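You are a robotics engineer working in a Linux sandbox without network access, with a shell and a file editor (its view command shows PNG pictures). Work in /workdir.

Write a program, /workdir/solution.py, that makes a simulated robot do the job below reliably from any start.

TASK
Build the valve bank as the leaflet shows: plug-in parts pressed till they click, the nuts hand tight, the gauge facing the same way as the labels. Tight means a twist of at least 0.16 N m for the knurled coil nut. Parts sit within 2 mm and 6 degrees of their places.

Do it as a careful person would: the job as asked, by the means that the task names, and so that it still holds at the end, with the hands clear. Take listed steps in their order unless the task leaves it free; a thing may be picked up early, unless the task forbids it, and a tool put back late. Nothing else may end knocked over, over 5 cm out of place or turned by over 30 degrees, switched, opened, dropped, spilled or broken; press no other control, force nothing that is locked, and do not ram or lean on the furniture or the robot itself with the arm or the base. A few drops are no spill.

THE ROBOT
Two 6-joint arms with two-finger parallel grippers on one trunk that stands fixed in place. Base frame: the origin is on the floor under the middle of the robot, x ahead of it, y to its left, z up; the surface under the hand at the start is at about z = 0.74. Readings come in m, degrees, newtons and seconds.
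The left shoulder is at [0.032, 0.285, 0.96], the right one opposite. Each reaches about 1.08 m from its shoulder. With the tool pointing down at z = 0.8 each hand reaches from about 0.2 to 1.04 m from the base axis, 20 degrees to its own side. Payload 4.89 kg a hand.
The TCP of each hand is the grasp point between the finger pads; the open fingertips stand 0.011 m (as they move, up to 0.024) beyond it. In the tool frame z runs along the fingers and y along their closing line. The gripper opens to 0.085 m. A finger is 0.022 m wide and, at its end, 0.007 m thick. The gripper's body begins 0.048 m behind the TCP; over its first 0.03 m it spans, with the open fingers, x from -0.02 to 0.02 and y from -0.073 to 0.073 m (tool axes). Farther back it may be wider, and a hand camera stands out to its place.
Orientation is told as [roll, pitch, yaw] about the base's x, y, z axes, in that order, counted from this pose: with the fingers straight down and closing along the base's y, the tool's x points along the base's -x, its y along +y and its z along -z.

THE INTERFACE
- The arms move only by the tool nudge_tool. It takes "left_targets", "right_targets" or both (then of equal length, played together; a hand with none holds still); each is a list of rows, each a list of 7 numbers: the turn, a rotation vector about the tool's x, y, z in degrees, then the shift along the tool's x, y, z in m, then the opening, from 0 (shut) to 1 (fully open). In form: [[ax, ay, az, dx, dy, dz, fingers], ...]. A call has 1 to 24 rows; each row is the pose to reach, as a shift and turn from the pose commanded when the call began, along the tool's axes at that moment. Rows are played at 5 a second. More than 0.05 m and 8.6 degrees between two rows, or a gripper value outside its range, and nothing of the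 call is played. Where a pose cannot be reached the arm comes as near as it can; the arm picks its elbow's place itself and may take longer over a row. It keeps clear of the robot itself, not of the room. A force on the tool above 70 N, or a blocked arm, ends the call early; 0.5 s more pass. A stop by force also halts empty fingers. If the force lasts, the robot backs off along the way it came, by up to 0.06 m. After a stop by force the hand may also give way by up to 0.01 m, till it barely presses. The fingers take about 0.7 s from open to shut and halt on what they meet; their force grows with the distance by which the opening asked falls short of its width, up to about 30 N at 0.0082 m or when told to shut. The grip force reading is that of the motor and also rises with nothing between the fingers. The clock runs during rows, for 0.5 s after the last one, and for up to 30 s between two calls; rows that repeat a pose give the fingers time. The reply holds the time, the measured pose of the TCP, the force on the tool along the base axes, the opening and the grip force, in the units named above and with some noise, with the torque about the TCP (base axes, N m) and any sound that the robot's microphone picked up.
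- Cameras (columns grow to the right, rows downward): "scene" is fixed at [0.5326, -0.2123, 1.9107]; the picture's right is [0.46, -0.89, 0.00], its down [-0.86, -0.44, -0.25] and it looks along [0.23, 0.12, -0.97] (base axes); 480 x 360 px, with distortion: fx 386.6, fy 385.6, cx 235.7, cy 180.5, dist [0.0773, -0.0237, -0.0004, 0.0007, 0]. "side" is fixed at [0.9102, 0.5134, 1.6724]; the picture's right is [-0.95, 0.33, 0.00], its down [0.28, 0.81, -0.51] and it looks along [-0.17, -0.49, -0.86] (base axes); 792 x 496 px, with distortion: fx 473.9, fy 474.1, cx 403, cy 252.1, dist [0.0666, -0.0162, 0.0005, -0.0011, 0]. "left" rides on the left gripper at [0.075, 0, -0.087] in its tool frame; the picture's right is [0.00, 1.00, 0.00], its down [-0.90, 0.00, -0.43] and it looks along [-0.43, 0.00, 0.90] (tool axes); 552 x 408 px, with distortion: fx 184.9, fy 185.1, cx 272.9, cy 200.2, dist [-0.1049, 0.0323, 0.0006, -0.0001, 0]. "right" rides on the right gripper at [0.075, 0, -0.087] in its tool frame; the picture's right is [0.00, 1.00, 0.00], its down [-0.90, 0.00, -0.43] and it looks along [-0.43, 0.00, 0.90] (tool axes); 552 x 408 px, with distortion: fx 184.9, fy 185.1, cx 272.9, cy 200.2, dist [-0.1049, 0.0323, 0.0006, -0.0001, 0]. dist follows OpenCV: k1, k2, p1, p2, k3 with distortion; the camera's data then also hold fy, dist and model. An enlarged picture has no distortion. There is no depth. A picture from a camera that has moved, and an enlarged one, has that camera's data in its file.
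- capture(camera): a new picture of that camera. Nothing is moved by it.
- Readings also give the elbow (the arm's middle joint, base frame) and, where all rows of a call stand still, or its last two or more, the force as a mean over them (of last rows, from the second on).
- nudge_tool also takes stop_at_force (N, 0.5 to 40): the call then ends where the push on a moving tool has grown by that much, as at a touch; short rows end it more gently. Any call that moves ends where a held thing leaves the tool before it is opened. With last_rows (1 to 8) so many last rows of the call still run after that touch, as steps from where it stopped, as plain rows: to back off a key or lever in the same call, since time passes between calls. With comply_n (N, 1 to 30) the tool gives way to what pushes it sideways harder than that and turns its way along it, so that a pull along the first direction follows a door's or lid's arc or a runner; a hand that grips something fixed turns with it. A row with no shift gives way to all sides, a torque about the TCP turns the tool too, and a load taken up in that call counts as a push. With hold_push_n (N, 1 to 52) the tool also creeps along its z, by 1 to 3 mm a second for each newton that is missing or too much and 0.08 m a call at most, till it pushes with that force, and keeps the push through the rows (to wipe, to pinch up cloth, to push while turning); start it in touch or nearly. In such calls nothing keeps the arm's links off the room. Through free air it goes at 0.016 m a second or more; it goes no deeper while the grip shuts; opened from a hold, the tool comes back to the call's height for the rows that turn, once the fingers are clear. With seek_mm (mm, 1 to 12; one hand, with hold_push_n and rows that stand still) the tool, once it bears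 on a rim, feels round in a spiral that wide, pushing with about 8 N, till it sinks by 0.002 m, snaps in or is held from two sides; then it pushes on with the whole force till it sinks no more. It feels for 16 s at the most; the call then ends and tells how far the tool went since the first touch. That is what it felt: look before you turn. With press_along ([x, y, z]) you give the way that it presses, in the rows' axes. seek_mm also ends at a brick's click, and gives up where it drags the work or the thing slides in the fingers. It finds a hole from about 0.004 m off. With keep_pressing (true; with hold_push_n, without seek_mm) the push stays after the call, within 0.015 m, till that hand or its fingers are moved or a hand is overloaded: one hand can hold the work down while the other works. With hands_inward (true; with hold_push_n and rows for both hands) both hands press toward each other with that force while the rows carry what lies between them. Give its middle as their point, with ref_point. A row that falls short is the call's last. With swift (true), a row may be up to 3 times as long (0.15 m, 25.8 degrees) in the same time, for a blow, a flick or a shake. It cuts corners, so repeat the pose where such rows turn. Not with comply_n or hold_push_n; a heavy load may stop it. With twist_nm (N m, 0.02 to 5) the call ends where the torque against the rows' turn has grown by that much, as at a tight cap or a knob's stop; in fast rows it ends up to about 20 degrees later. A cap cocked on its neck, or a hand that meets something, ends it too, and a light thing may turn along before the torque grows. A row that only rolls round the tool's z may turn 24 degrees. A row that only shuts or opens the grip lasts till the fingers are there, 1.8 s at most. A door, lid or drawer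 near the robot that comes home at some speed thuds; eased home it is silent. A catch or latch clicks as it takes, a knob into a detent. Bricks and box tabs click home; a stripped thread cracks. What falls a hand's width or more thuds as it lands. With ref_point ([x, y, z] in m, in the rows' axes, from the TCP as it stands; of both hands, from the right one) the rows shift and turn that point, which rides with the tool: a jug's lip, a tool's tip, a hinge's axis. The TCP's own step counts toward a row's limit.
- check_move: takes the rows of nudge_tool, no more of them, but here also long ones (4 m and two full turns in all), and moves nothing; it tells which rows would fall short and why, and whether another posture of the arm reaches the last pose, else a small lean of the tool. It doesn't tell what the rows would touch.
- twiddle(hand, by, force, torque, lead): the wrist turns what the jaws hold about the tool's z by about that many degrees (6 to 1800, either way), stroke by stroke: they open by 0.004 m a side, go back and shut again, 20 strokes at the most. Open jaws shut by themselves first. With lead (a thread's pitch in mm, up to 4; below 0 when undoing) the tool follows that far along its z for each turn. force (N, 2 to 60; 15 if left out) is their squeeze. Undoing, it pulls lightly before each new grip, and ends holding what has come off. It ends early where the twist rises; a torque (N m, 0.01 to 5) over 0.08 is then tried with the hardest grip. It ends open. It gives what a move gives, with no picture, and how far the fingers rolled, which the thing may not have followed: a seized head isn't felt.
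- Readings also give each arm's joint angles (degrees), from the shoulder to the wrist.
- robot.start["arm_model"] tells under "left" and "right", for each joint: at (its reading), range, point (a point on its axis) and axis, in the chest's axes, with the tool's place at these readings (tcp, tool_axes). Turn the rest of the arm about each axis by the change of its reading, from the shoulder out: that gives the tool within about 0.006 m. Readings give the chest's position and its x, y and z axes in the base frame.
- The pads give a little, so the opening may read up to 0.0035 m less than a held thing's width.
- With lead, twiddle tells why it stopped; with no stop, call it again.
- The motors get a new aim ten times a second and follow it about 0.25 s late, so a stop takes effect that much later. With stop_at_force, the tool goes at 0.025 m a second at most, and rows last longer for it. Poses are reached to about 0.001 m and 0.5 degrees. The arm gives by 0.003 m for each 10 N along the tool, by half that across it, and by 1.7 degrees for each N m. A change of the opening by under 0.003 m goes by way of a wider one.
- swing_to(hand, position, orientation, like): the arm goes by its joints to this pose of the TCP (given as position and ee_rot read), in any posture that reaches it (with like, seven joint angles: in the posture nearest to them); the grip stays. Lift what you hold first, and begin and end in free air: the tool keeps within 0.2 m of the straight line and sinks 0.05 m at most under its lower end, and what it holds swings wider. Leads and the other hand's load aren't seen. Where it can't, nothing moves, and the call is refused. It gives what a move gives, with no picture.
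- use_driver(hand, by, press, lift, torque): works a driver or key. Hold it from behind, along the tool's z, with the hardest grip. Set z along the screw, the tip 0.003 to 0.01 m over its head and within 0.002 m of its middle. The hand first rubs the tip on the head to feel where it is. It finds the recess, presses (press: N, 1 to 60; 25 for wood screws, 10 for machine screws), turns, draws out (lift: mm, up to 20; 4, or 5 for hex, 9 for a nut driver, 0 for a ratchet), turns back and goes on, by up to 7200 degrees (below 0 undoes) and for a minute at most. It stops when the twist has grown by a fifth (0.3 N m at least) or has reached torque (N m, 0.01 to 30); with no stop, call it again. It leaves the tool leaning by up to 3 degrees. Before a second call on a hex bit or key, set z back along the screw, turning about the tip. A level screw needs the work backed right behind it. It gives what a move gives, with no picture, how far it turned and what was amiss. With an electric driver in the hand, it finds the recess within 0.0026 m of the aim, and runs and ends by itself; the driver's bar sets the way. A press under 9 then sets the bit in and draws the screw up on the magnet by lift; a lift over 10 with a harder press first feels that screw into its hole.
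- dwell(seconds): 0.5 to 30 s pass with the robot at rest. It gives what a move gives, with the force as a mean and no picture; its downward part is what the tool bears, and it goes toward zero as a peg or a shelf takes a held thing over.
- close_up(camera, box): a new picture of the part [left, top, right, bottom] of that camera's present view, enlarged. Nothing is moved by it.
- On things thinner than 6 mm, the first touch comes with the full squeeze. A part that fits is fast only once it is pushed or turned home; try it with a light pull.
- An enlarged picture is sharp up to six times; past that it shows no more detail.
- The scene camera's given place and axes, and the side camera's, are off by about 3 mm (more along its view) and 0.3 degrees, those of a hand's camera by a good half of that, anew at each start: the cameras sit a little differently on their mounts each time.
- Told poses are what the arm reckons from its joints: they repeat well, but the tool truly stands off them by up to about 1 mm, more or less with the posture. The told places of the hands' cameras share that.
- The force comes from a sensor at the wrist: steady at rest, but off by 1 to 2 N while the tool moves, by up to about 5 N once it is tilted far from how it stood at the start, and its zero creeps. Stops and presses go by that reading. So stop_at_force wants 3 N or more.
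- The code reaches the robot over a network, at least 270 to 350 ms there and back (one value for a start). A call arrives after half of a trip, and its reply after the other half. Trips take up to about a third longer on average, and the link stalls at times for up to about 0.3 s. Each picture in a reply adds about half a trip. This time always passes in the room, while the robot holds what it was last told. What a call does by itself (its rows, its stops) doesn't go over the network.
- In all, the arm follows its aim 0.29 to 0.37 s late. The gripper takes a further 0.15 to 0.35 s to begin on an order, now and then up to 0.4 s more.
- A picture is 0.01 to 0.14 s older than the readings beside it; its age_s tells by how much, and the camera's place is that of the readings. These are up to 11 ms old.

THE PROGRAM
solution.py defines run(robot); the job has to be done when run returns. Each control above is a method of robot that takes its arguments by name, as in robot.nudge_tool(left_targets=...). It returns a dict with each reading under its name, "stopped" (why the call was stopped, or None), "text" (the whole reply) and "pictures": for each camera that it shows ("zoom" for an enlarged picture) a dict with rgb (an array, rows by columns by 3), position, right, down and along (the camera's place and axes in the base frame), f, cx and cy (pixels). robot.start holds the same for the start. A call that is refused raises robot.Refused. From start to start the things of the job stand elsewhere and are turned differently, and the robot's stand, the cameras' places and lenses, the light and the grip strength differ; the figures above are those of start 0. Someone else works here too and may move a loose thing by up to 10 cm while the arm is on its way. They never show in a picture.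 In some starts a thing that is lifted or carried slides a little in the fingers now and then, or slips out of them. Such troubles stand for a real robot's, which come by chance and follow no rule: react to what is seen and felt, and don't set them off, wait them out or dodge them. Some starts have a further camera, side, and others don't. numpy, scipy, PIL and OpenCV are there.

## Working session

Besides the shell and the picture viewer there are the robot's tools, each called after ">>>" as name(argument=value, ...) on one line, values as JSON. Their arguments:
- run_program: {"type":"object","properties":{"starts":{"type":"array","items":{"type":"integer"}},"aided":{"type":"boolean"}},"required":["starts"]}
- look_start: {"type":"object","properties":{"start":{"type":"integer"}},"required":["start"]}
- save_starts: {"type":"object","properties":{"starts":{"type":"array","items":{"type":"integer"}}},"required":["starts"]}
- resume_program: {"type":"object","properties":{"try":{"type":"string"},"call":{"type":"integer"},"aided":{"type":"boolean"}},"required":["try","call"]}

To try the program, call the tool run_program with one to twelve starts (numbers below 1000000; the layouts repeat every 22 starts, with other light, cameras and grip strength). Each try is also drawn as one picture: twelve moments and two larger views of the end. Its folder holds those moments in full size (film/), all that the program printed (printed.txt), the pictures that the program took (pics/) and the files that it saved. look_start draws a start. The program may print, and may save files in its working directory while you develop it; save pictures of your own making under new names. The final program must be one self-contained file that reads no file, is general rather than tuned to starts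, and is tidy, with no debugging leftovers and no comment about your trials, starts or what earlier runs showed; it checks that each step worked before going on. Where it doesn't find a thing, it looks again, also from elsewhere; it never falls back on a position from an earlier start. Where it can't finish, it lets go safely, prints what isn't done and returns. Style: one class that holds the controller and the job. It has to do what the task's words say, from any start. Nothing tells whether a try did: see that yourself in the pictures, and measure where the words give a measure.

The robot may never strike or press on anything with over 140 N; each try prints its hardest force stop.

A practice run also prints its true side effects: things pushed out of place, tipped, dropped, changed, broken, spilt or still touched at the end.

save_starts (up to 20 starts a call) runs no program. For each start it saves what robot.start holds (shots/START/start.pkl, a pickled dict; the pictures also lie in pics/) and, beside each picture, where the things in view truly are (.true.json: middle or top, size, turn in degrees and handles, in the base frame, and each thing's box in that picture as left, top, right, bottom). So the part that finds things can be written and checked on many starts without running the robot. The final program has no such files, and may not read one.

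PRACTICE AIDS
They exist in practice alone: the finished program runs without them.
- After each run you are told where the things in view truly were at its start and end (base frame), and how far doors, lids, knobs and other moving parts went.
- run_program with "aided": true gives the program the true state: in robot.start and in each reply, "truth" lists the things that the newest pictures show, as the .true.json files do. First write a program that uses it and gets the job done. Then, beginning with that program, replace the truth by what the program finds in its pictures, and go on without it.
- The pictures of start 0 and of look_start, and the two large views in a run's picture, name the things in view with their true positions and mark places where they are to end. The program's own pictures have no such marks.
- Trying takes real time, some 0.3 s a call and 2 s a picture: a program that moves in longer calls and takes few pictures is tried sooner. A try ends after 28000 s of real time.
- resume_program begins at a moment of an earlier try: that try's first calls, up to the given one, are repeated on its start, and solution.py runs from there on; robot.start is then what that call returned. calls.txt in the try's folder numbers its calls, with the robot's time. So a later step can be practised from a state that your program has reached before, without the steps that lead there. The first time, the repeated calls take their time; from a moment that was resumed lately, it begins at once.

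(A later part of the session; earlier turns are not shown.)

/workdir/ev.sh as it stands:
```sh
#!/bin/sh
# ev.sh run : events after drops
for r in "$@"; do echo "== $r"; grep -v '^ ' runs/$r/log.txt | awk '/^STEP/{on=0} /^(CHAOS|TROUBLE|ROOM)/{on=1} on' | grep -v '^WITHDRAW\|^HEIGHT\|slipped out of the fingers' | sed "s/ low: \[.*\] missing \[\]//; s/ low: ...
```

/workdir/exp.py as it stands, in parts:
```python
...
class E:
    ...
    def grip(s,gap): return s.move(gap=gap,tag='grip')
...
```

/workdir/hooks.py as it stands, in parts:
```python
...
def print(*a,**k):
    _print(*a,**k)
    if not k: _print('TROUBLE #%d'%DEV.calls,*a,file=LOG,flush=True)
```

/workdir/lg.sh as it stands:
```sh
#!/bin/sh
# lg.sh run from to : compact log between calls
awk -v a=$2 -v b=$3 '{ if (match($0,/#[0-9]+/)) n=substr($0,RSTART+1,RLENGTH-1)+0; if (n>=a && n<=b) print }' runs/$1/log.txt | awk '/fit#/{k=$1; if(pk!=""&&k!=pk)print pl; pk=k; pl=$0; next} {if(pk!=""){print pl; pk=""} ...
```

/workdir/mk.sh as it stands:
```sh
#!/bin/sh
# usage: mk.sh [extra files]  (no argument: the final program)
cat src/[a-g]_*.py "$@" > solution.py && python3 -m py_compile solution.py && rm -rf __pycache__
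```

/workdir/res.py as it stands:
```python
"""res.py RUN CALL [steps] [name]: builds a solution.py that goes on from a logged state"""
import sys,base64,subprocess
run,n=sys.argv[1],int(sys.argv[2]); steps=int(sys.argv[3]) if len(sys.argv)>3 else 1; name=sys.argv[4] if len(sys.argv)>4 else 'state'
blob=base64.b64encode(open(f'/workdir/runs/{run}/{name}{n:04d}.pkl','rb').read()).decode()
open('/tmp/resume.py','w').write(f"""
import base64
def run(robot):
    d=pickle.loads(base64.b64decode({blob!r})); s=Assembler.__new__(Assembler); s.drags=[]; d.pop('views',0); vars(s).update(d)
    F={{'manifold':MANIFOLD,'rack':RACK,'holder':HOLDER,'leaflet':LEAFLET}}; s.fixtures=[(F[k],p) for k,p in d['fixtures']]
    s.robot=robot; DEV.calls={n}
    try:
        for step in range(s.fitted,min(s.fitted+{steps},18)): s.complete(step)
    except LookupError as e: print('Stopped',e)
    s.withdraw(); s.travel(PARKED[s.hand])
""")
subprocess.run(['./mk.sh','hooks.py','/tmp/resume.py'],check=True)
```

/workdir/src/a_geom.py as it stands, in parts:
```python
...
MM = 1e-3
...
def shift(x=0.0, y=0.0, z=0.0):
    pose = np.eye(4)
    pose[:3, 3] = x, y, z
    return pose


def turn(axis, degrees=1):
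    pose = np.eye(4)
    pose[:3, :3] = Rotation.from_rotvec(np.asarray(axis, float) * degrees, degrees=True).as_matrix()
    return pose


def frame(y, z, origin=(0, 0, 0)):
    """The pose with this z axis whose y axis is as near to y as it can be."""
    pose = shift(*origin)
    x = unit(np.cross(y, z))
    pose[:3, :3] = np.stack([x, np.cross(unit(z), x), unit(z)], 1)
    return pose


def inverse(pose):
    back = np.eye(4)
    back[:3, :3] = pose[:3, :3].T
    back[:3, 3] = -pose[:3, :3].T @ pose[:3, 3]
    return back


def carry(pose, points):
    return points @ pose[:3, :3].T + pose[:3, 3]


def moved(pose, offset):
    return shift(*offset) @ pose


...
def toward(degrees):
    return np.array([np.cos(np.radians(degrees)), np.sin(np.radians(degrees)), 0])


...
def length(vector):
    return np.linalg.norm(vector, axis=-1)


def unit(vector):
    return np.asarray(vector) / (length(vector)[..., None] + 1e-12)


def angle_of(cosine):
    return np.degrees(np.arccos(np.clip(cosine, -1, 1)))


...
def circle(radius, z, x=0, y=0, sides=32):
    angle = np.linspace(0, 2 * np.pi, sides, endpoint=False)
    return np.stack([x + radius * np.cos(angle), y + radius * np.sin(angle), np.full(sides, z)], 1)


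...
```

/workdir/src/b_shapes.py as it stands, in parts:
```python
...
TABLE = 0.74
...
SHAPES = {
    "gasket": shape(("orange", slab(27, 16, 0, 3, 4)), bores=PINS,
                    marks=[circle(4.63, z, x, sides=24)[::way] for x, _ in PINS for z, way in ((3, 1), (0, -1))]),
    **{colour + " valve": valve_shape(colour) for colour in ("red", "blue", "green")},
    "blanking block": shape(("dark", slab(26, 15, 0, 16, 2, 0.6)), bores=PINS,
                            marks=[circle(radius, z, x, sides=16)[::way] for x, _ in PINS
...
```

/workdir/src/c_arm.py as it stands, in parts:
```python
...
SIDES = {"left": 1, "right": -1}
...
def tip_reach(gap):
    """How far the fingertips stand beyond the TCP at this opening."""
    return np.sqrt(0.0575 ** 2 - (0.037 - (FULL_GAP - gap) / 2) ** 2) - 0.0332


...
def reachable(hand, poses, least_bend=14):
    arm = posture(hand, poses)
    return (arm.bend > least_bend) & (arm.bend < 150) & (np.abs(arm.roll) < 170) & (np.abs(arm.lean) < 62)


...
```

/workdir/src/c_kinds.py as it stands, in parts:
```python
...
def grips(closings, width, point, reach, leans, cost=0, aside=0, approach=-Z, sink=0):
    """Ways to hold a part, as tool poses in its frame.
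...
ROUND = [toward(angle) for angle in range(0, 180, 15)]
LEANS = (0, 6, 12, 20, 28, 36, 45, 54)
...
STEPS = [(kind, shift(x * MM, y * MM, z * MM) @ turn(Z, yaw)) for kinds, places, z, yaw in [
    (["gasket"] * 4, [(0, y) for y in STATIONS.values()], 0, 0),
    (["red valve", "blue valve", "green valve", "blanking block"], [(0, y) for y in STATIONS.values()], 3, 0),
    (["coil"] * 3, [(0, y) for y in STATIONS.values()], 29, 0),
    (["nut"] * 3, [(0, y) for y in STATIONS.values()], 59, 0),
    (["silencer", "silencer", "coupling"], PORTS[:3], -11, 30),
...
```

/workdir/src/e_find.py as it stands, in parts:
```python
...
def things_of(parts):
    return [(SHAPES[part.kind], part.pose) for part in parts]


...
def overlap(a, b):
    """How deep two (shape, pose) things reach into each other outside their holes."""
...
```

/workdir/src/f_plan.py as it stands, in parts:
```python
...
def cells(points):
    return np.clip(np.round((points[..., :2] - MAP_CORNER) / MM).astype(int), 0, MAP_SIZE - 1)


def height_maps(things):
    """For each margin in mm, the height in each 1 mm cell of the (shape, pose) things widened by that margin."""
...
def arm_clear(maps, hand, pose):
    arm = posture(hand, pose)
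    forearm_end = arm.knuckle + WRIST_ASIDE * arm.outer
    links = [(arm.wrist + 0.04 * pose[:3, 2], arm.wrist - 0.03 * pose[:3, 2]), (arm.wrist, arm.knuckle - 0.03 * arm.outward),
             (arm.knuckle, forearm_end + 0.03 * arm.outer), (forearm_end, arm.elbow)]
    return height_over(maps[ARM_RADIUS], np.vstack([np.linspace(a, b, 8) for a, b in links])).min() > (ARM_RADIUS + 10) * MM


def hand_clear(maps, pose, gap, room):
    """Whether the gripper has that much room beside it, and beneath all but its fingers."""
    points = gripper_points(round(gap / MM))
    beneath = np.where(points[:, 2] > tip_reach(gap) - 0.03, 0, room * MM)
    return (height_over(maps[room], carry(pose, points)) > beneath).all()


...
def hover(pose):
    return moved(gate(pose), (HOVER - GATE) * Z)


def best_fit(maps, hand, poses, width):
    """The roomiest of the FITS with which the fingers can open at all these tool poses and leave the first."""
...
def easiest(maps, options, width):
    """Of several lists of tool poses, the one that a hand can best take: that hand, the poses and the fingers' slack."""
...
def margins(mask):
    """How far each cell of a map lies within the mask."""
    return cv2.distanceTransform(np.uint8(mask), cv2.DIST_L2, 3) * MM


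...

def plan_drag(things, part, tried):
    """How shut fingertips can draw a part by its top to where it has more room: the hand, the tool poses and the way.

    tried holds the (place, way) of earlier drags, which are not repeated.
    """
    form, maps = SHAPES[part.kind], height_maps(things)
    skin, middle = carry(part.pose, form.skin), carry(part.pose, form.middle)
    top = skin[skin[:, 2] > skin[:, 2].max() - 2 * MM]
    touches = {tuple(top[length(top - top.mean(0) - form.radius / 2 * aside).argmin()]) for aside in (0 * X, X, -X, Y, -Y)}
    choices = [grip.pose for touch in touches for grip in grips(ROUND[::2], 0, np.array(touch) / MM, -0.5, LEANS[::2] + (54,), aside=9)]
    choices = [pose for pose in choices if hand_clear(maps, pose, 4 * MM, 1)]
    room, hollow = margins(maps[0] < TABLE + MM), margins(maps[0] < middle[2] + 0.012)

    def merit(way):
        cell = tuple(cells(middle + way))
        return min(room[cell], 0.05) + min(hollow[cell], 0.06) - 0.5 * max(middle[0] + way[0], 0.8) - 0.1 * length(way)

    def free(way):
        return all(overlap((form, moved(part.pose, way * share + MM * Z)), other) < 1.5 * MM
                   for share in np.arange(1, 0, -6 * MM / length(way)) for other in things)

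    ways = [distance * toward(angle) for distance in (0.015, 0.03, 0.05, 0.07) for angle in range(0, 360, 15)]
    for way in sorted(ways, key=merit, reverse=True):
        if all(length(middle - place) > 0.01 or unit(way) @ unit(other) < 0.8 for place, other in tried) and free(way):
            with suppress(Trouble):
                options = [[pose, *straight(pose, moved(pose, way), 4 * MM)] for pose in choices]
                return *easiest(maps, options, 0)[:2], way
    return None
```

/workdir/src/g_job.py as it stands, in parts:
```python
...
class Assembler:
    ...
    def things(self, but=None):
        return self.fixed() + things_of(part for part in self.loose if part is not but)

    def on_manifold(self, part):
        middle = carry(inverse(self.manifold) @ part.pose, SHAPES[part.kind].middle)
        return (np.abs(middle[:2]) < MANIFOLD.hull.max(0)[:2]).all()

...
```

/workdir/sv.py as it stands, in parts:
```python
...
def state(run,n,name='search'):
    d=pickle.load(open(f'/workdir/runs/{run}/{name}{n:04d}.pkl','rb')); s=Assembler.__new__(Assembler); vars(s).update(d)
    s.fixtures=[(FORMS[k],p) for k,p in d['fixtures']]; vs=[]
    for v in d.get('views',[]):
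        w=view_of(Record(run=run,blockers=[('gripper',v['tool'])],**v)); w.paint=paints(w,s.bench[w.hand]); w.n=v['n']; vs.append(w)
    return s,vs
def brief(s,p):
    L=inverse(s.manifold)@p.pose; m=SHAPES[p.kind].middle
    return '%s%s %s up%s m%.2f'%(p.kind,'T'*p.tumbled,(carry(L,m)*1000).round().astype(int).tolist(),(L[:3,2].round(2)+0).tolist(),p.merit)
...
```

>>> resume_program(try="019_start48", call=544)

```text
start 48: the program ran to its end; ended at 1415 s after 96 calls; force stops 0; side effects: none; picture: runs/020_start48/film.png
truly, at the start (base frame, m): valve gasket middle [0.713, -0.107, 0.758], turned -88.0 degrees; valve gasket middle [0.715, -0.163, 0.758], turned -88.0 degrees; valve gasket middle [0.718, -0.219, 0.758], turned -88.0 degrees; valve gasket middle [0.72, -0.275, 0.758], turned -88.0 degrees; solenoid coil middle [0.983, 0.318, 0.755], turned -127.0 degrees; solenoid coil middle [0.845, 0.154, 0.755], turned 24.0 degrees; solenoid coil middle [0.982, -0.127, 0.755], turned -5.0 degrees; plug-in valve middle [0.657, 0.041, 0.773], turned -102.0 degrees; plug-in valve middle [0.645, 0.247, 0.773], turned -41.0 degrees; plug-in valve middle [0.92, 0.075, 0.773], turned 21.0 degrees; knurled coil nut middle [0.711, 0.294, 0.746], turned 106.0 degrees; knurled coil nut middle [0.839, 0.101, 0.746], turned 96.0 degrees; knurled coil nut middle [0.644, -0.029, 0.746], turned -37.0 degrees; blanking block middle [0.717, -0.396, 0.748], turned -147.0 degrees; manifold gauge middle [0.825, -0.409, 0.751], turned 80.0 degrees; supply coupling middle [0.648, -0.191, 0.758], turned -158.0 degrees
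truly, at the end (base frame, m): valve gasket middle [0.85, -0.258, 0.77], turned -90.0 degrees; valve gasket middle [0.85, -0.199, 0.77], turned -90.0 degrees; valve gasket middle [0.85, -0.142, 0.769], turned -90.0 degrees; valve gasket middle [0.85, -0.084, 0.77], turned 89.0 degrees; solenoid coil middle [0.85, -0.084, 0.812], turned -172.0 degrees; solenoid coil middle [0.85, -0.141, 0.812], turned 58.0 degrees; solenoid coil middle [0.85, -0.2, 0.812], turned -5.0 degrees; plug-in valve middle [0.85, -0.083, 0.804], turned -91.0 degrees; plug-in valve middle [0.85, -0.141, 0.804], turned -90.0 degrees; plug-in valve middle [0.85, -0.2, 0.805], turned 90.0 degrees; knurled coil nut middle [0.711, 0.294, 0.746], turned 106.0 degrees; knurled coil nut middle [0.854, -0.118, 0.781], turned 1.0 degrees; knurled coil nut middle [0.85, -0.083, 0.833], turned -77.0 degrees; blanking block middle [0.85, -0.257, 0.779], turned 90.0 degrees; manifold gauge middle [0.825, -0.409, 0.751], turned 80.0 degrees; supply coupling middle [0.648, -0.191, 0.758], turned -158.0 degrees
Step 13, nut: the hands can't get at the nut
Step 13, nut: the hands can't get at the nut
Step 13, nut: the hands can't get at the nut
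Step 13, nut: the hands can't get at the nut
Step 13, nut: the hands can't get at the nut
Step 13, nut: the hands can't get at the nut
Step 13, nut: the hands can't get at the nut
Step 13, nut: the hands can't get at the nut
Step 13, nut: the hands can't get at the nut
Step 13, nut: the hands can't get at the nut
Step 13, nut: the hands can't get at the nut
Stopped the nut can't be fitted
```

```bash
cd /workdir && export OMP_NUM_THREADS=1 OPENBLAS_NUM_THREADS=1; cat > t12.py <<'EOF'
from sv import *
def case(arg):
    run,n=arg.split(':'); s,_=state(run,int(n),'state'); kind=STEPS[s.fitted][0]
    for p in s.loose:
        if p.kind==kind and length((p.pose-s.manifold)[:2,3])<0.26:
            t=time.time(); things=s.things(but=p); r=plan_drag(things,p,[])
            print(arg,brief(s,p),'overlap %.1f'%(1000*max(overlap(*things_of([p]),o) for o in things)),r and (r[0],(r[2]*1000).round(),'tilt %.0f'%angle_of(-r[1][0][2,2])),'%.0fs'%(time.time()-t))
for a in sys.argv[1:]: case(a)
EOF
python3 t12.py 019_start48:544 019_start45:453 019_start46:128 019_start53:651 019_start44:1532 019_start53:869; python3 sv.py 019_start48:544 019_start45:453 019_start46:105 019_start53:651
```

```text
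019_start48:544 nut [5, 51, 13] up[-0.01, 1.0, 0.0] m0.71 overlap 0.0 None 2s
019_start45:453 coilT [174, 109, -13] up[0.62, 0.78, 0.02] m0.44 overlap 0.0 None 22s
019_start46:128 gasket [-77, 61, -27] up[0.0, 0.0, 1.0] m0.80 overlap 1.4 ('right', array([-18., -68.,   0.]), 'tilt 0') 1s
019_start46:128 gasket [-73, 33, -27] up[0.0, 0.0, 1.0] m0.69 overlap 1.4 ('left', array([-21., -21.,   0.]), 'tilt 0') 0s
019_start53:651 nut [40, -13, 6] up[0.0, 0.0, 1.0] m0.38 overlap 0.0 ('right', array([48., 13.,  0.]), 'tilt 12') 0s
019_start44:1532 gaugeT [7, 146, 17] up[-0.67, -0.59, 0.46] m0.60 overlap 0.5 ('left', array([18., 68.,  0.]), 'tilt 0') 1s
019_start53:869 gaugeT [-161, 27, -7] up[0.89, -0.45, 0.1] m0.71 overlap 1.0 ('left', array([-70.,   0.,   0.]), 'tilt 0') 1s
019_start48:544 nut 2s ['nut [5, 51, 13] up[-0.01, 1.0, 0.0] m0.71'] 
019_start45:453 coil 9s ['coilT [174, 109, -13] up[0.62, 0.78, 0.02] m0.44'] 
019_start46:105 gasket 31s ['gasket [-77, 61, -27] up[0.0, 0.0, 1.0] m0.80'] 
019_start53:651 nut 24s ['nut [40, -13, 6] up[0.0, 0.0, 1.0] m0.38'] 
```

View /workdir/v.png

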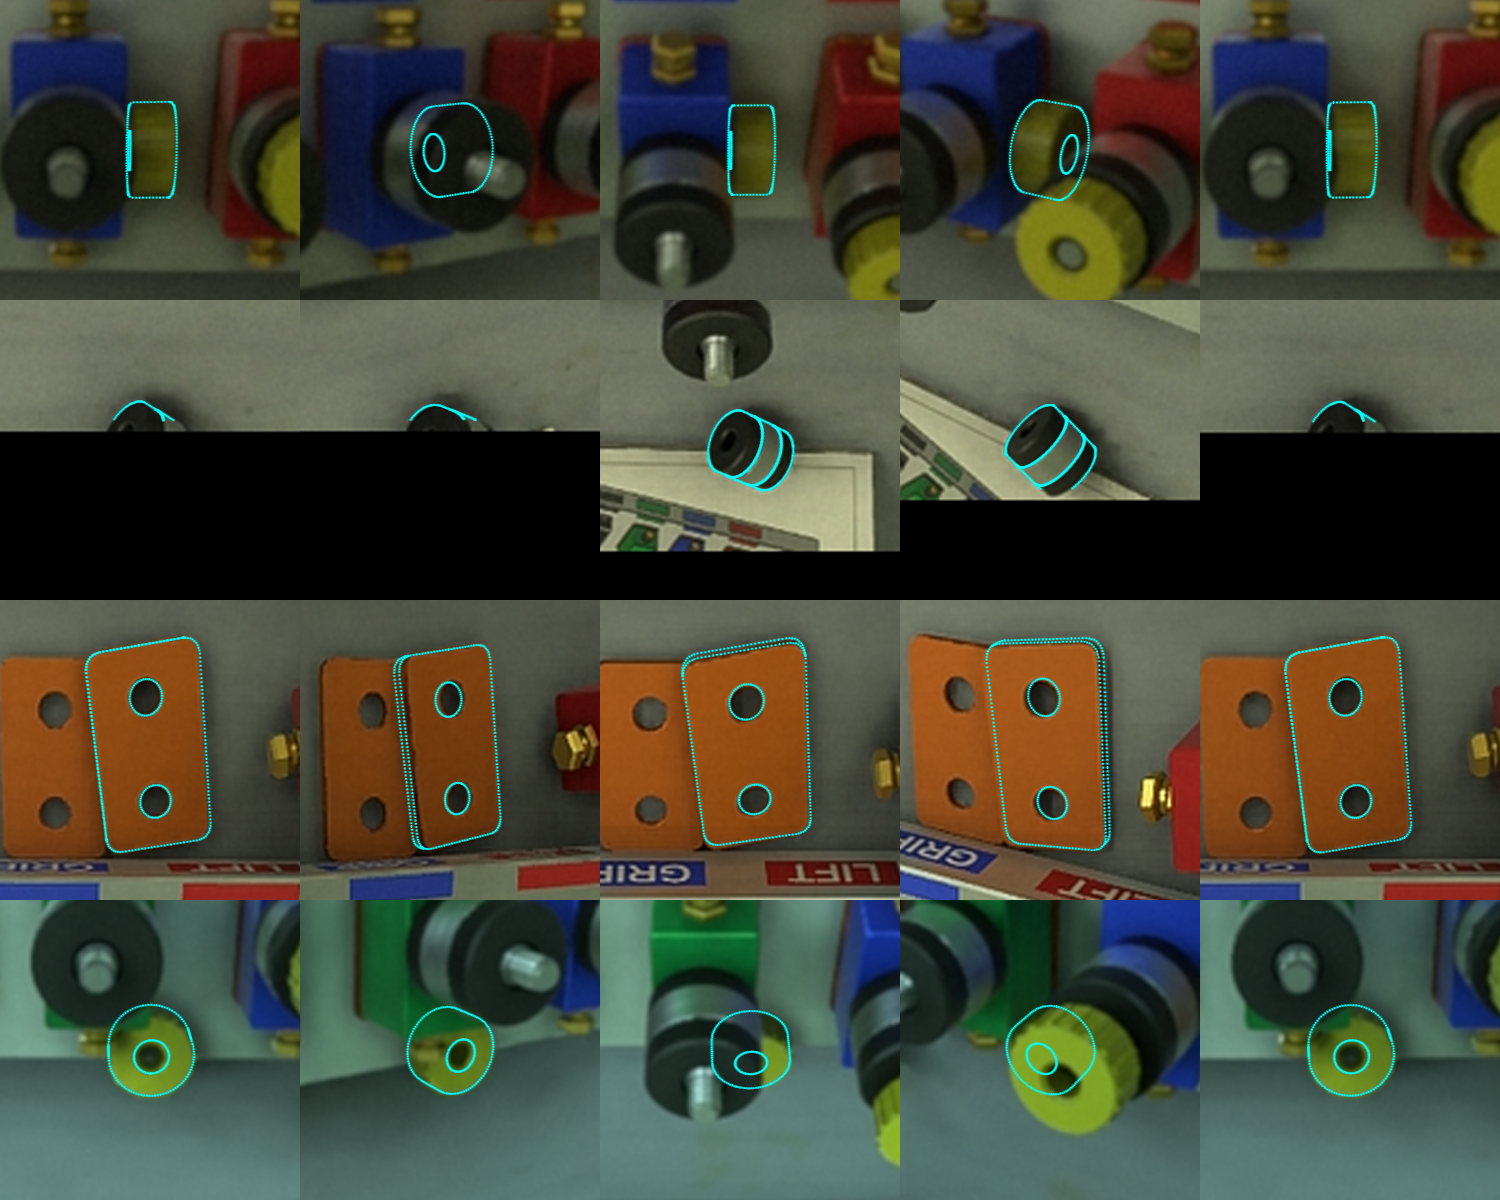

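```bash
cd /workdir && export OMP_NUM_THREADS=1 OPENBLAS_NUM_THREADS=1; python3 - <<'EOF'
p='src/f_plan.py'; s=open(p).read()
old=s[s.index('def plan_drag('):]
new='''def presses(maps, part):
    """The tool poses with room in which shut fingertips press on a part's top, a little toward the more open side."""
    form = SHAPES[part.kind]
    skin = carry(part.pose, form.skin)
    top = skin[skin[:, 2] > skin[:, 2].max() - 2 * MM]
    room, around, touches = margins(maps[0] < top[:, 2].max()), circle(3 * MM, 0.5 * MM, sides=8), set()
    for aside in (0 * X, X, -X, Y, -Y):
        near = top[length(top - top.mean(0) - form.radius / 2 * aside).argmin()] + around
        touches.add(tuple(max(near, key=lambda point: room[tuple(cells(point))]) / MM))
    return [grip.pose for touch in sorted(touches) for grip in grips(ROUND, 0, np.array(touch), 0, LEANS + (62, 70), aside=9)
            if hand_clear(maps, grip.pose, 4 * MM, 1) and any(reachable(hand, hover(grip.pose)) for hand in SIDES)]


def plan_drag(things, part, tried):
    """How shut fingertips can draw a part by its top to where it has more room: the hand, the tool poses and the way.

    tried holds the (place, way) of earlier drags, which are not repeated.
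    """
    form, maps = SHAPES[part.kind], height_maps(things)
    middle, starts = carry(part.pose, form.middle), presses(maps, part)
    room, hollow = margins(maps[0] < TABLE + MM), margins(maps[0] < middle[2] + 0.012)

    def merit(way):
        cell = tuple(cells(middle + way))
        return min(room[cell], 0.05) + min(hollow[cell], 0.06) - 0.5 * max(middle[0] + way[0], 0.8) - 0.1 * length(way)

    def free(way):
        return all(overlap((form, moved(part.pose, way * share + MM * Z)), other) < 1.5 * MM
                   for share in np.arange(1, 0, -6 * MM / length(way)) for other in things)

    ways = [distance * toward(angle) for distance in (0.015, 0.03, 0.05, 0.07) for angle in range(0, 360, 15)]
    for way in sorted(ways, key=merit, reverse=True):
        if all(length(middle - place) > 0.01 or unit(way) @ unit(other) < 0.8 for place, other in tried) and free(way):
            steps = np.linspace(0, 1, int(length(way) / (4 * MM)))
            with suppress(Trouble):
                return *easiest(maps, [[moved(pose, way * step) for step in steps] for pose in starts], 0)[:2], way
    return None
'''
s=s.replace(old,new)
open(p,'w').write(s)
EOF
python3 t12.py 019_start48:544 019_start45:453 019_start53:651 019_start46:128; python3 - <<'EOF'
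from sv import *
s,_=state('019_start45',453,'state'); p=[p for p in s.loose if p.kind=='coil'][0]; maps=height_maps(s.things(but=p))
top=carry(p.pose,SHAPES['coil'].middle)+0.016*Z
for lean in (36,45,54,62,70,78):
    G=[g.pose for g in grips(ROUND,0,top/MM,0,[lean],aside=9)]
    print(lean,[(h,sum(bool(reachable(h,hover(g))) for g in G),sum(bool(reachable(h,hover(g)) and hand_clear(maps,g,0.004,1)) for g in G),sum(bool(reachable(h,hover(g)) and arm_clear(maps,h,g)) for g in G)) for h in SIDES])
print(s.fixtures[1][1])
EOF
```

```text
019_start48:544 nut [5, 51, 13] up[-0.01, 1.0, 0.0] m0.71 overlap 0.0 None 2s
019_start45:453 coilT [174, 109, -13] up[0.62, 0.78, 0.02] m0.44 overlap 0.0 None 3s
019_start53:651 nut [40, -13, 6] up[0.0, 0.0, 1.0] m0.38 overlap 0.0 ('right', array([48., 13.,  0.]), 'tilt 6') 1s
019_start46:128 gasket [-77, 61, -27] up[0.0, 0.0, 1.0] m0.80 overlap 1.4 ('right', array([-18., -68.,   0.]), 'tilt 0') 1s
019_start46:128 gasket [-73, 33, -27] up[0.0, 0.0, 1.0] m0.69 overlap 1.4 ('right', array([-21., -21.,   0.]), 'tilt 0') 1s
36 [('left', 0, 0, 0), ('right', 0, 0, 0)]
45 [('left', 0, 0, 0), ('right', 0, 0, 0)]
54 [('left', 0, 0, 0), ('right', 0, 0, 0)]
62 [('left', 0, 0, 0), ('right', 0, 0, 0)]
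70 [('left', 0, 0, 0), ('right', 0, 0, 0)]
78 [('left', 0, 0, 0), ('right', 0, 0, 0)]
[[ 1.    0.04  0.    1.09]
 [-0.04  1.    0.   -0.16]
 [ 0.    0.    1.    0.74]
 [ 0.    0.    0.    1.  ]]
```

```bash
cd /workdir && export OMP_NUM_THREADS=1 OPENBLAS_NUM_THREADS=1; python3 - <<'EOF'
p='src/f_plan.py'; s=open(p).read()
old=s[s.index('    return [grip.pose for touch in sorted(touches)'):s.index('def plan_drag(')]
new='''    leaning = [turn(axis, lean) @ shift(*(edge * MM * np.clip(lean / 20, -1, 1) - tip_reach(0) * Z))
               for axis, edge in ((Y, 9 * X), (X, -7 * Y)) for lean in range(-66, 67, 11)]
    poses = [frame(toward(yaw), -Z, touch) @ lean for touch in sorted(touches) for yaw in range(0, 360, 15) for lean in leaning]
    return [pose for pose in poses if hand_clear(maps, pose, 4 * MM, 1) and any(reachable(hand, hover(pose)) for hand in SIDES)]


'''
s=s.replace(old,new).replace("room[tuple(cells(point))]) / MM))","room[tuple(cells(point))])))")
open(p,'w').write(s)
EOF
python3 t12.py 019_start48:544 019_start53:651 019_start46:128; python3 - <<'EOF'
from sv import *
s,_=state('019_start48',544,'state'); p=[p for p in s.loose if p.kind=='nut' and s.on_manifold(p)][0]; maps=height_maps(s.things(but=p))
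P=presses(maps,p); print(len(P))
for T in P[:10]: print((carry(inverse(s.manifold),T[:3,3])*1000).round(),T[:3,2].round(2),T[:3,1].round(2),[bool(best_fit(maps,h,[T],0)) for h in SIDES])
EOF
```

```text
019_start48:544 nut [5, 51, 13] up[-0.01, 1.0, 0.0] m0.71 overlap 0.0 ('left', array([-70.,   0.,   0.]), 'tilt 55') 1s
019_start53:651 nut [40, -13, 6] up[0.0, 0.0, 1.0] m0.38 overlap 0.0 ('right', array([48., 13.,  0.]), 'tilt 11') 1s
019_start46:128 gasket [-77, 61, -27] up[0.0, 0.0, 1.0] m0.80 overlap 1.4 ('right', array([-18., -68.,   0.]), 'tilt 0') 1s
019_start46:128 gasket [-73, 33, -27] up[0.0, 0.0, 1.0] m0.69 overlap 1.4 ('right', array([-21., -21.,   0.]), 'tilt 0') 1s
4
[-12.  59.  43.] [ 0.91  0.   -0.41] [0.41 0.   0.91] [False, False]
[-9. 59. 46.] [ 0.82  0.   -0.57] [0.57 0.   0.82] [True, True]
[-9. 59. 46.] [ 0.82 -0.   -0.57] [-0.57  0.   -0.82] [True, True]
[-12.  59.  43.] [ 0.91 -0.   -0.41] [-0.41  0.   -0.91] [False, False]
```

```bash
cd /workdir && python3 res.py 019_start48 544
```

```text
(no output)
```

>>> resume_program(try="019_start48", call=544)

```text
start 48: the program ran to its end; ended at 5789 s after 1420 calls; force stops 0; side effects: none; picture: runs/021_start48/film.png
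truly, at the start (base frame, m): valve gasket middle [0.713, -0.107, 0.758], turned -88.0 degrees; valve gasket middle [0.715, -0.163, 0.758], turned -88.0 degrees; valve gasket middle [0.718, -0.219, 0.758], turned -88.0 degrees; valve gasket middle [0.72, -0.275, 0.758], turned -88.0 degrees; solenoid coil middle [0.983, 0.318, 0.755], turned -127.0 degrees; solenoid coil middle [0.845, 0.154, 0.755], turned 24.0 degrees; solenoid coil middle [0.982, -0.127, 0.755], turned -5.0 degrees; plug-in valve middle [0.657, 0.041, 0.773], turned -102.0 degrees; plug-in valve middle [0.645, 0.247, 0.773], turned -41.0 degrees; plug-in valve middle [0.92, 0.075, 0.773], turned 21.0 degrees; knurled coil nut middle [0.711, 0.294, 0.746], turned 106.0 degrees; knurled coil nut middle [0.839, 0.101, 0.746], turned 96.0 degrees; knurled coil nut middle [0.644, -0.029, 0.746], turned -37.0 degrees; blanking block middle [0.717, -0.396, 0.748], turned -147.0 degrees; manifold gauge middle [0.825, -0.409, 0.751], turned 80.0 degrees; supply coupling middle [0.648, -0.191, 0.758], turned -158.0 degrees
truly, at the end (base frame, m): valve gasket middle [0.85, -0.199, 0.769], turned -90.0 degrees; valve gasket middle [0.85, -0.141, 0.769], turned -90.0 degrees; valve gasket middle [0.85, -0.084, 0.769], turned 89.0 degrees; solenoid coil middle [0.85, -0.084, 0.812], turned -172.0 degrees; solenoid coil middle [0.85, -0.141, 0.812], turned 37.0 degrees; solenoid coil middle [0.85, -0.2, 0.812], turned -5.0 degrees; plug-in valve middle [0.85, -0.083, 0.804], turned -91.0 degrees; plug-in valve middle [0.85, -0.142, 0.804], turned -90.0 degrees; plug-in valve middle [0.85, -0.199, 0.804], turned 90.0 degrees; knurled coil nut middle [0.711, 0.294, 0.746], turned 106.0 degrees; knurled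 coil nut middle [0.85, -0.142, 0.833], turned 98.0 degrees; knurled coil nut middle [0.85, -0.083, 0.833], turned -76.0 degrees; blanking block middle [0.85, -0.257, 0.779], turned 90.0 degrees; manifold gauge middle [0.825, -0.409, 0.751], turned 80.0 degrees; supply coupling middle [0.648, -0.191, 0.758], turned -158.0 degrees; exhaust silencer middle [0.956, -0.264, 0.761], turned -159.0 degrees
Step 13, nut: the nut doesn't get tight
Step 13, nut: the nut doesn't get tight
Step 13, nut: the nut doesn't get tight
Step 13, nut: the nut doesn't get tight
Step 13, nut: the nut doesn't get tight
Step 13, nut: the nut doesn't get tight
Step 13, nut: the nut doesn't get tight
Step 13, nut: the nut doesn't get tight
Step 13, nut: the nut doesn't get tight
Step 13, nut: the nut doesn't get tight
Step 13, nut: the nut doesn't get tight
Stopped the nut can't be fitted
```

```bash
cd /workdir && r=$(ls runs | tail -1); ./lg.sh $r 544 556 170; ./ev.sh $r | head -30; python3 res.py 019_start46 128 2
```

```text
STEP 13 nut #544 real 0s
ROOM #544 nut
DRAG #544 nut [5, 51, 13] up[-0.01, 1.0, 0.0] m0.71
 #545 1209s fingers<travel<drag l [861.4 101.1 978.7] [0.1 0.2 -0.1] F [-0.7 0.5 -0.1] Tz 0.01 gap 0.0 30.1 
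 #546 1214s travel<drag<make_room l [825.4 -112. 849.9] [55.3 -0.2 -89.8] F [2.6 2.5 -0.4] Tz -0.25 gap 0.0 29.9 
 #547 1219s lower<drag<make_room l [840.1 -111. 812. ] [55.1 0.3 -89.8] F [2.1 1.8 -0.2] Tz -0.18 gap 0.0 29.6 
 #548 1220s lower<drag<make_room l [840.9 -110.8 811.4] [55.1 0.2 -89.9] F [2.3 1.5 0.3] Tz -0.22 gap 0.0 30.1 
 #549 1222s move<drag<make_room l [841.1 -110.8 811.2] [54.9 0.1 -90.2] F [2. 3.1 2.7] Tz -0.23 gap 0.0 29.9 
 #550 1226s drag<make_room<advance l [771.4 -110.7 809.2] [55. 0. -90.2] F [2.5 2.6 -0.8] Tz -0.27 gap 0.0 29.6 
 #551 1227s rise<drag<make_room l [754.7 -111.2 845.2] [54.9 0. -90.2] F [2.9 2.8 -1.5] Tz -0.29 gap 0.0 30.0 
 #552 1233s travel<use<overlook l [449.3 579. 1052.2] [0.2 -0.2 0. ] F [-0.7 0.3 -0.5] Tz 0.01 gap 0.0 29.3 
 #553 1234s travel<use<overlook l [449.4 579. 1052.2] [0.2 -0.2 -0.1] F [-0.1 0.1 -0.7] Tz 0.03 gap 0.0 30.5 
 #554 1236s move<settle<travel l [450.5 579.4 1050.1] [0. 0.3 -0.1] F [-0.1 0.3 0.2] Tz 0.02 gap 0.0 30.1 
 #555 1241s travel<overlook<views_of r [812.6 -117.1 939.2] [0. 0. 0.3] F [0.2 1.1 0.8] Tz 0.02 gap 85.1 0.0 
 #556 1242s move<settle<travel r [814.3 -119.4 939.3] [0. 0. -0.2] F [0.3 0.4 0.9] Tz 0.02 gap 85.1 0.0 
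== 021_start48
ROOM #544 nut
DRAG #544 nut [5, 51, 13] up[-0.01, 1, 0] m0.71
SEARCH #565 5 v 1s new: [nut [-6, 51, 13] up[-0.02, 1, 0] m0.71]
DRAGGED [array([-70., 0., 0.])]
ROOM #565 nut
DRAG #565 nut [-6, 51, 13] up[-0.02, 1, 0] m0.71
SEARCH #589 5 v 2s new: [nut [-14, 51, 13] up[0.01, 1, 0] m0.69]
DRAGGED [array([-70., 0., 0.])]
ROOM #589 nut
DRAG #589 nut [-14, 51, 13] up[0.01, 1, 0] m0.69
SEARCH #610 5 v 2s new: [nut [-17, 51, 13] up[0.06, 1, 0] m0.63]
DRAGGED [array([-11., 11., 0.])]
ROOM #610 nut
DRAG #610 nut [-17, 51, 13] up[0.06, 1, 0] m0.63
SEARCH #627 5 v 3s new: [nut [-28, 52, 13] up[0.09, 1, 0] m0.78]
DRAGGED [array([-70., 0., 0.])]
ROOM #627 nut
DRAG #627 nut [-28, 52, 13] up[0.09, 1, 0] m0.78
SEARCH #645 5 v 12s new: [nutT [-34, 63, 14] up[-0.14, -0.77, 0.63] m0.66]
DRAGGED [array([-49., 49., 0.])]
TAKE #645 nutT right [817. -103.4 778.3] seat tilt 23>45 w26 gc0 slack 2 5 cost 4.95 1
SLIP (0,) nut [-1. 0.1 3.5] [0. 3.5 -0. ]
TROUBLE #772 Step 13, nut: the nut doesnt get tight
SEARCH #785 5 v 11s new: []
TROUBLE #889 Step 13, nut: the nut doesnt get tight
SEARCH #902 5 v 12s new: []
TROUBLE #1009 Step 13, nut: the nut doesnt get tight
SEARCH #1022 5 v 9s new: []
TROUBLE #1126 Step 13, nut: the nut doesnt get tight
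```

>>> resume_program(try="019_start46", call=128)

```text
start 46: the program ran to its end; ended at 491 s after 84 calls; force stops 0; side effects: none; picture: runs/022_start46/film.png
truly, at the start (base frame, m): valve gasket middle [0.701, 0.01, 0.758], turned -77.0 degrees; valve gasket middle [0.714, -0.044, 0.758], turned -77.0 degrees; valve gasket middle [0.727, -0.099, 0.758], turned -77.0 degrees; valve gasket middle [0.739, -0.153, 0.758], turned -77.0 degrees; solenoid coil middle [0.837, 0.369, 0.755], turned 16.0 degrees; solenoid coil middle [0.793, 0.161, 0.755], turned 95.0 degrees; solenoid coil middle [0.729, 0.237, 0.755], turned 37.0 degrees; plug-in valve middle [0.817, 0.009, 0.773], turned 12.0 degrees; plug-in valve middle [1.003, 0.09, 0.773], turned 52.0 degrees; plug-in valve middle [0.894, 0.28, 0.773], turned -172.0 degrees; knurled coil nut middle [0.789, 0.26, 0.746], turned -44.0 degrees; knurled coil nut middle [0.696, 0.322, 0.746], turned -176.0 degrees; knurled coil nut middle [0.956, 0.218, 0.746], turned -110.0 degrees; blanking block middle [0.734, -0.235, 0.748], turned -26.0 degrees; manifold gauge middle [0.689, -0.416, 0.751], turned 180.0 degrees; supply coupling middle [0.762, -0.465, 0.758], turned 174.0 degrees
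truly, at the end (base frame, m): valve gasket middle [0.899, -0.092, 0.77], turned 90.0 degrees; valve gasket middle [0.9, -0.15, 0.77], turned -90.0 degrees; valve gasket middle [0.9, -0.033, 0.77], turned 90.0 degrees; valve gasket middle [0.899, -0.207, 0.77], turned -90.0 degrees; solenoid coil middle [0.837, 0.369, 0.755], turned 16.0 degrees; solenoid coil middle [0.793, 0.161, 0.755], turned 95.0 degrees; solenoid coil middle [0.729, 0.237, 0.755], turned 37.0 degrees; plug-in valve middle [0.738, 0.1, 0.773], turned 70.0 degrees; plug-in valve middle [1.003, 0.09, 0.773], turned 52.0 degrees; plug-in valve middle [0.894, 0.28, 0.773], turned -172.0 degrees; knurled coil nut middle [0.789, 0.26, 0.746], turned -44.0 degrees; knurled coil nut middle [0.696, 0.322, 0.746], turned -176.0 degrees; knurled coil nut middle [0.956, 0.218, 0.746], turned -110.0 degrees; blanking block middle [0.734, -0.235, 0.748], turned -26.0 degrees; manifold gauge middle [0.689, -0.416, 0.751], turned 180.0 degrees; supply coupling middle [0.762, -0.465, 0.758], turned 174.0 degrees
```

```bash
cd /workdir && r=$(ls runs | tail -1); ./lg.sh $r 128 138 170; ./ev.sh $r | head -30
```

```text
STEP 3 gasket #128 real 101s
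ROOM #128 gasket
TAKE after #128 red valve left [816.9 8.8 740. ] -> [740. 100. 740.] stop tilt 0>0 w30 gc0.0 slack 5.0 6.0 cost 1.37 1
 #129 302s travel<use<take r [556.5 -461. 1000.1] [-1. -1.2 50.5] F [-0.2 0.3 0.1] Tz 0.0 gap 43.7 0.1 
 #130 305s travel<use<take r [447.8 -578.5 1049.5] [0.2 -0.2 -0.2] F [0.4 -0.2 0. ] Tz 0.01 gap 43.7 0.0 
 #131 306s move<settle<travel r [450.2 -580.6 1050.3] [-0.3 0. -0.2] F [0.1 0.4 0.1] Tz 0.0 gap 43.7 0.0 
 #132 308s fingers<travel<take l [449.9 579.9 1050.6] [0.2 -0.4 0.2] F [-0.5 0.3 -1. ] Tz 0.01 gap 40.0 0.1 
 #133 314s travel<take<shift_aside l [816.6 8.3 820.5] [-0.1 0.3 -77.5] F [-0.2 0.1 0.1] Tz 0.01 gap 40.0 0.1 
 fit#134 red valve 0.89 [817.5 8.8 740.7] d [0.5 0. 0.7] [0. 0. -0.]
 #135 317s lower<take<shift_aside l [817.3 9.1 775.9] [0.1 -0.4 -77.5] F [-0.4 -0.1 -0.2] Tz 0.01 gap 40.0 0.0 
 fit#136 red valve 0.91 [817.3 8.7 741. ] d [-0.2 -0.2 0.2] [0. 0. -0.1]
 #137 319s fingers<take<shift_aside l [817.4 9.1 776.1] [0.1 -0.4 -77.5] F [-0.8 -0.4 -0.1] Tz 0.01 gap 29.9 26.6 
 fit#138 red valve 0.87 [817.4 8.6 741.2] d [-0. 0.4 0. ] [-0.6 -0.1 -0. ]
== 022_start46
ROOM #128 gasket
TAKE #128 red valve left [816.9 8.8 740. ] stop tilt 0>0 w30 gc0 slack 5 6 cost 1.37 1
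SLIP () red valve [-0.7 -0.1 1.6] [0.1 -0.3 -0. ]
ROOM #146 gasket
DRAG #146 gasket [-77, 61, -27] up[0, 0, 1] m0.80
SEARCH #165 5 v 29s new: [gasketT [-111, 119, -25] up[-0.01, 0.12, 0.99] m0.68, gasket [-107, 91, -27] up[0, 0, 1] m0.49]
DRAGGED [array([-35., 61., 0.])]
TAKE #165 gasketT right [790.6 -1.1 741.3] seat tilt 7>0 w54 gc1.9 slack 5 6 cost 3.51 1
SLIP (0,) gasket [-1. -0.1 0.9] [-0.4 10.6 0.5]
SLIP () gasket [0.7 -0. -0. ] [-0.3 -5.3 0.4]
```

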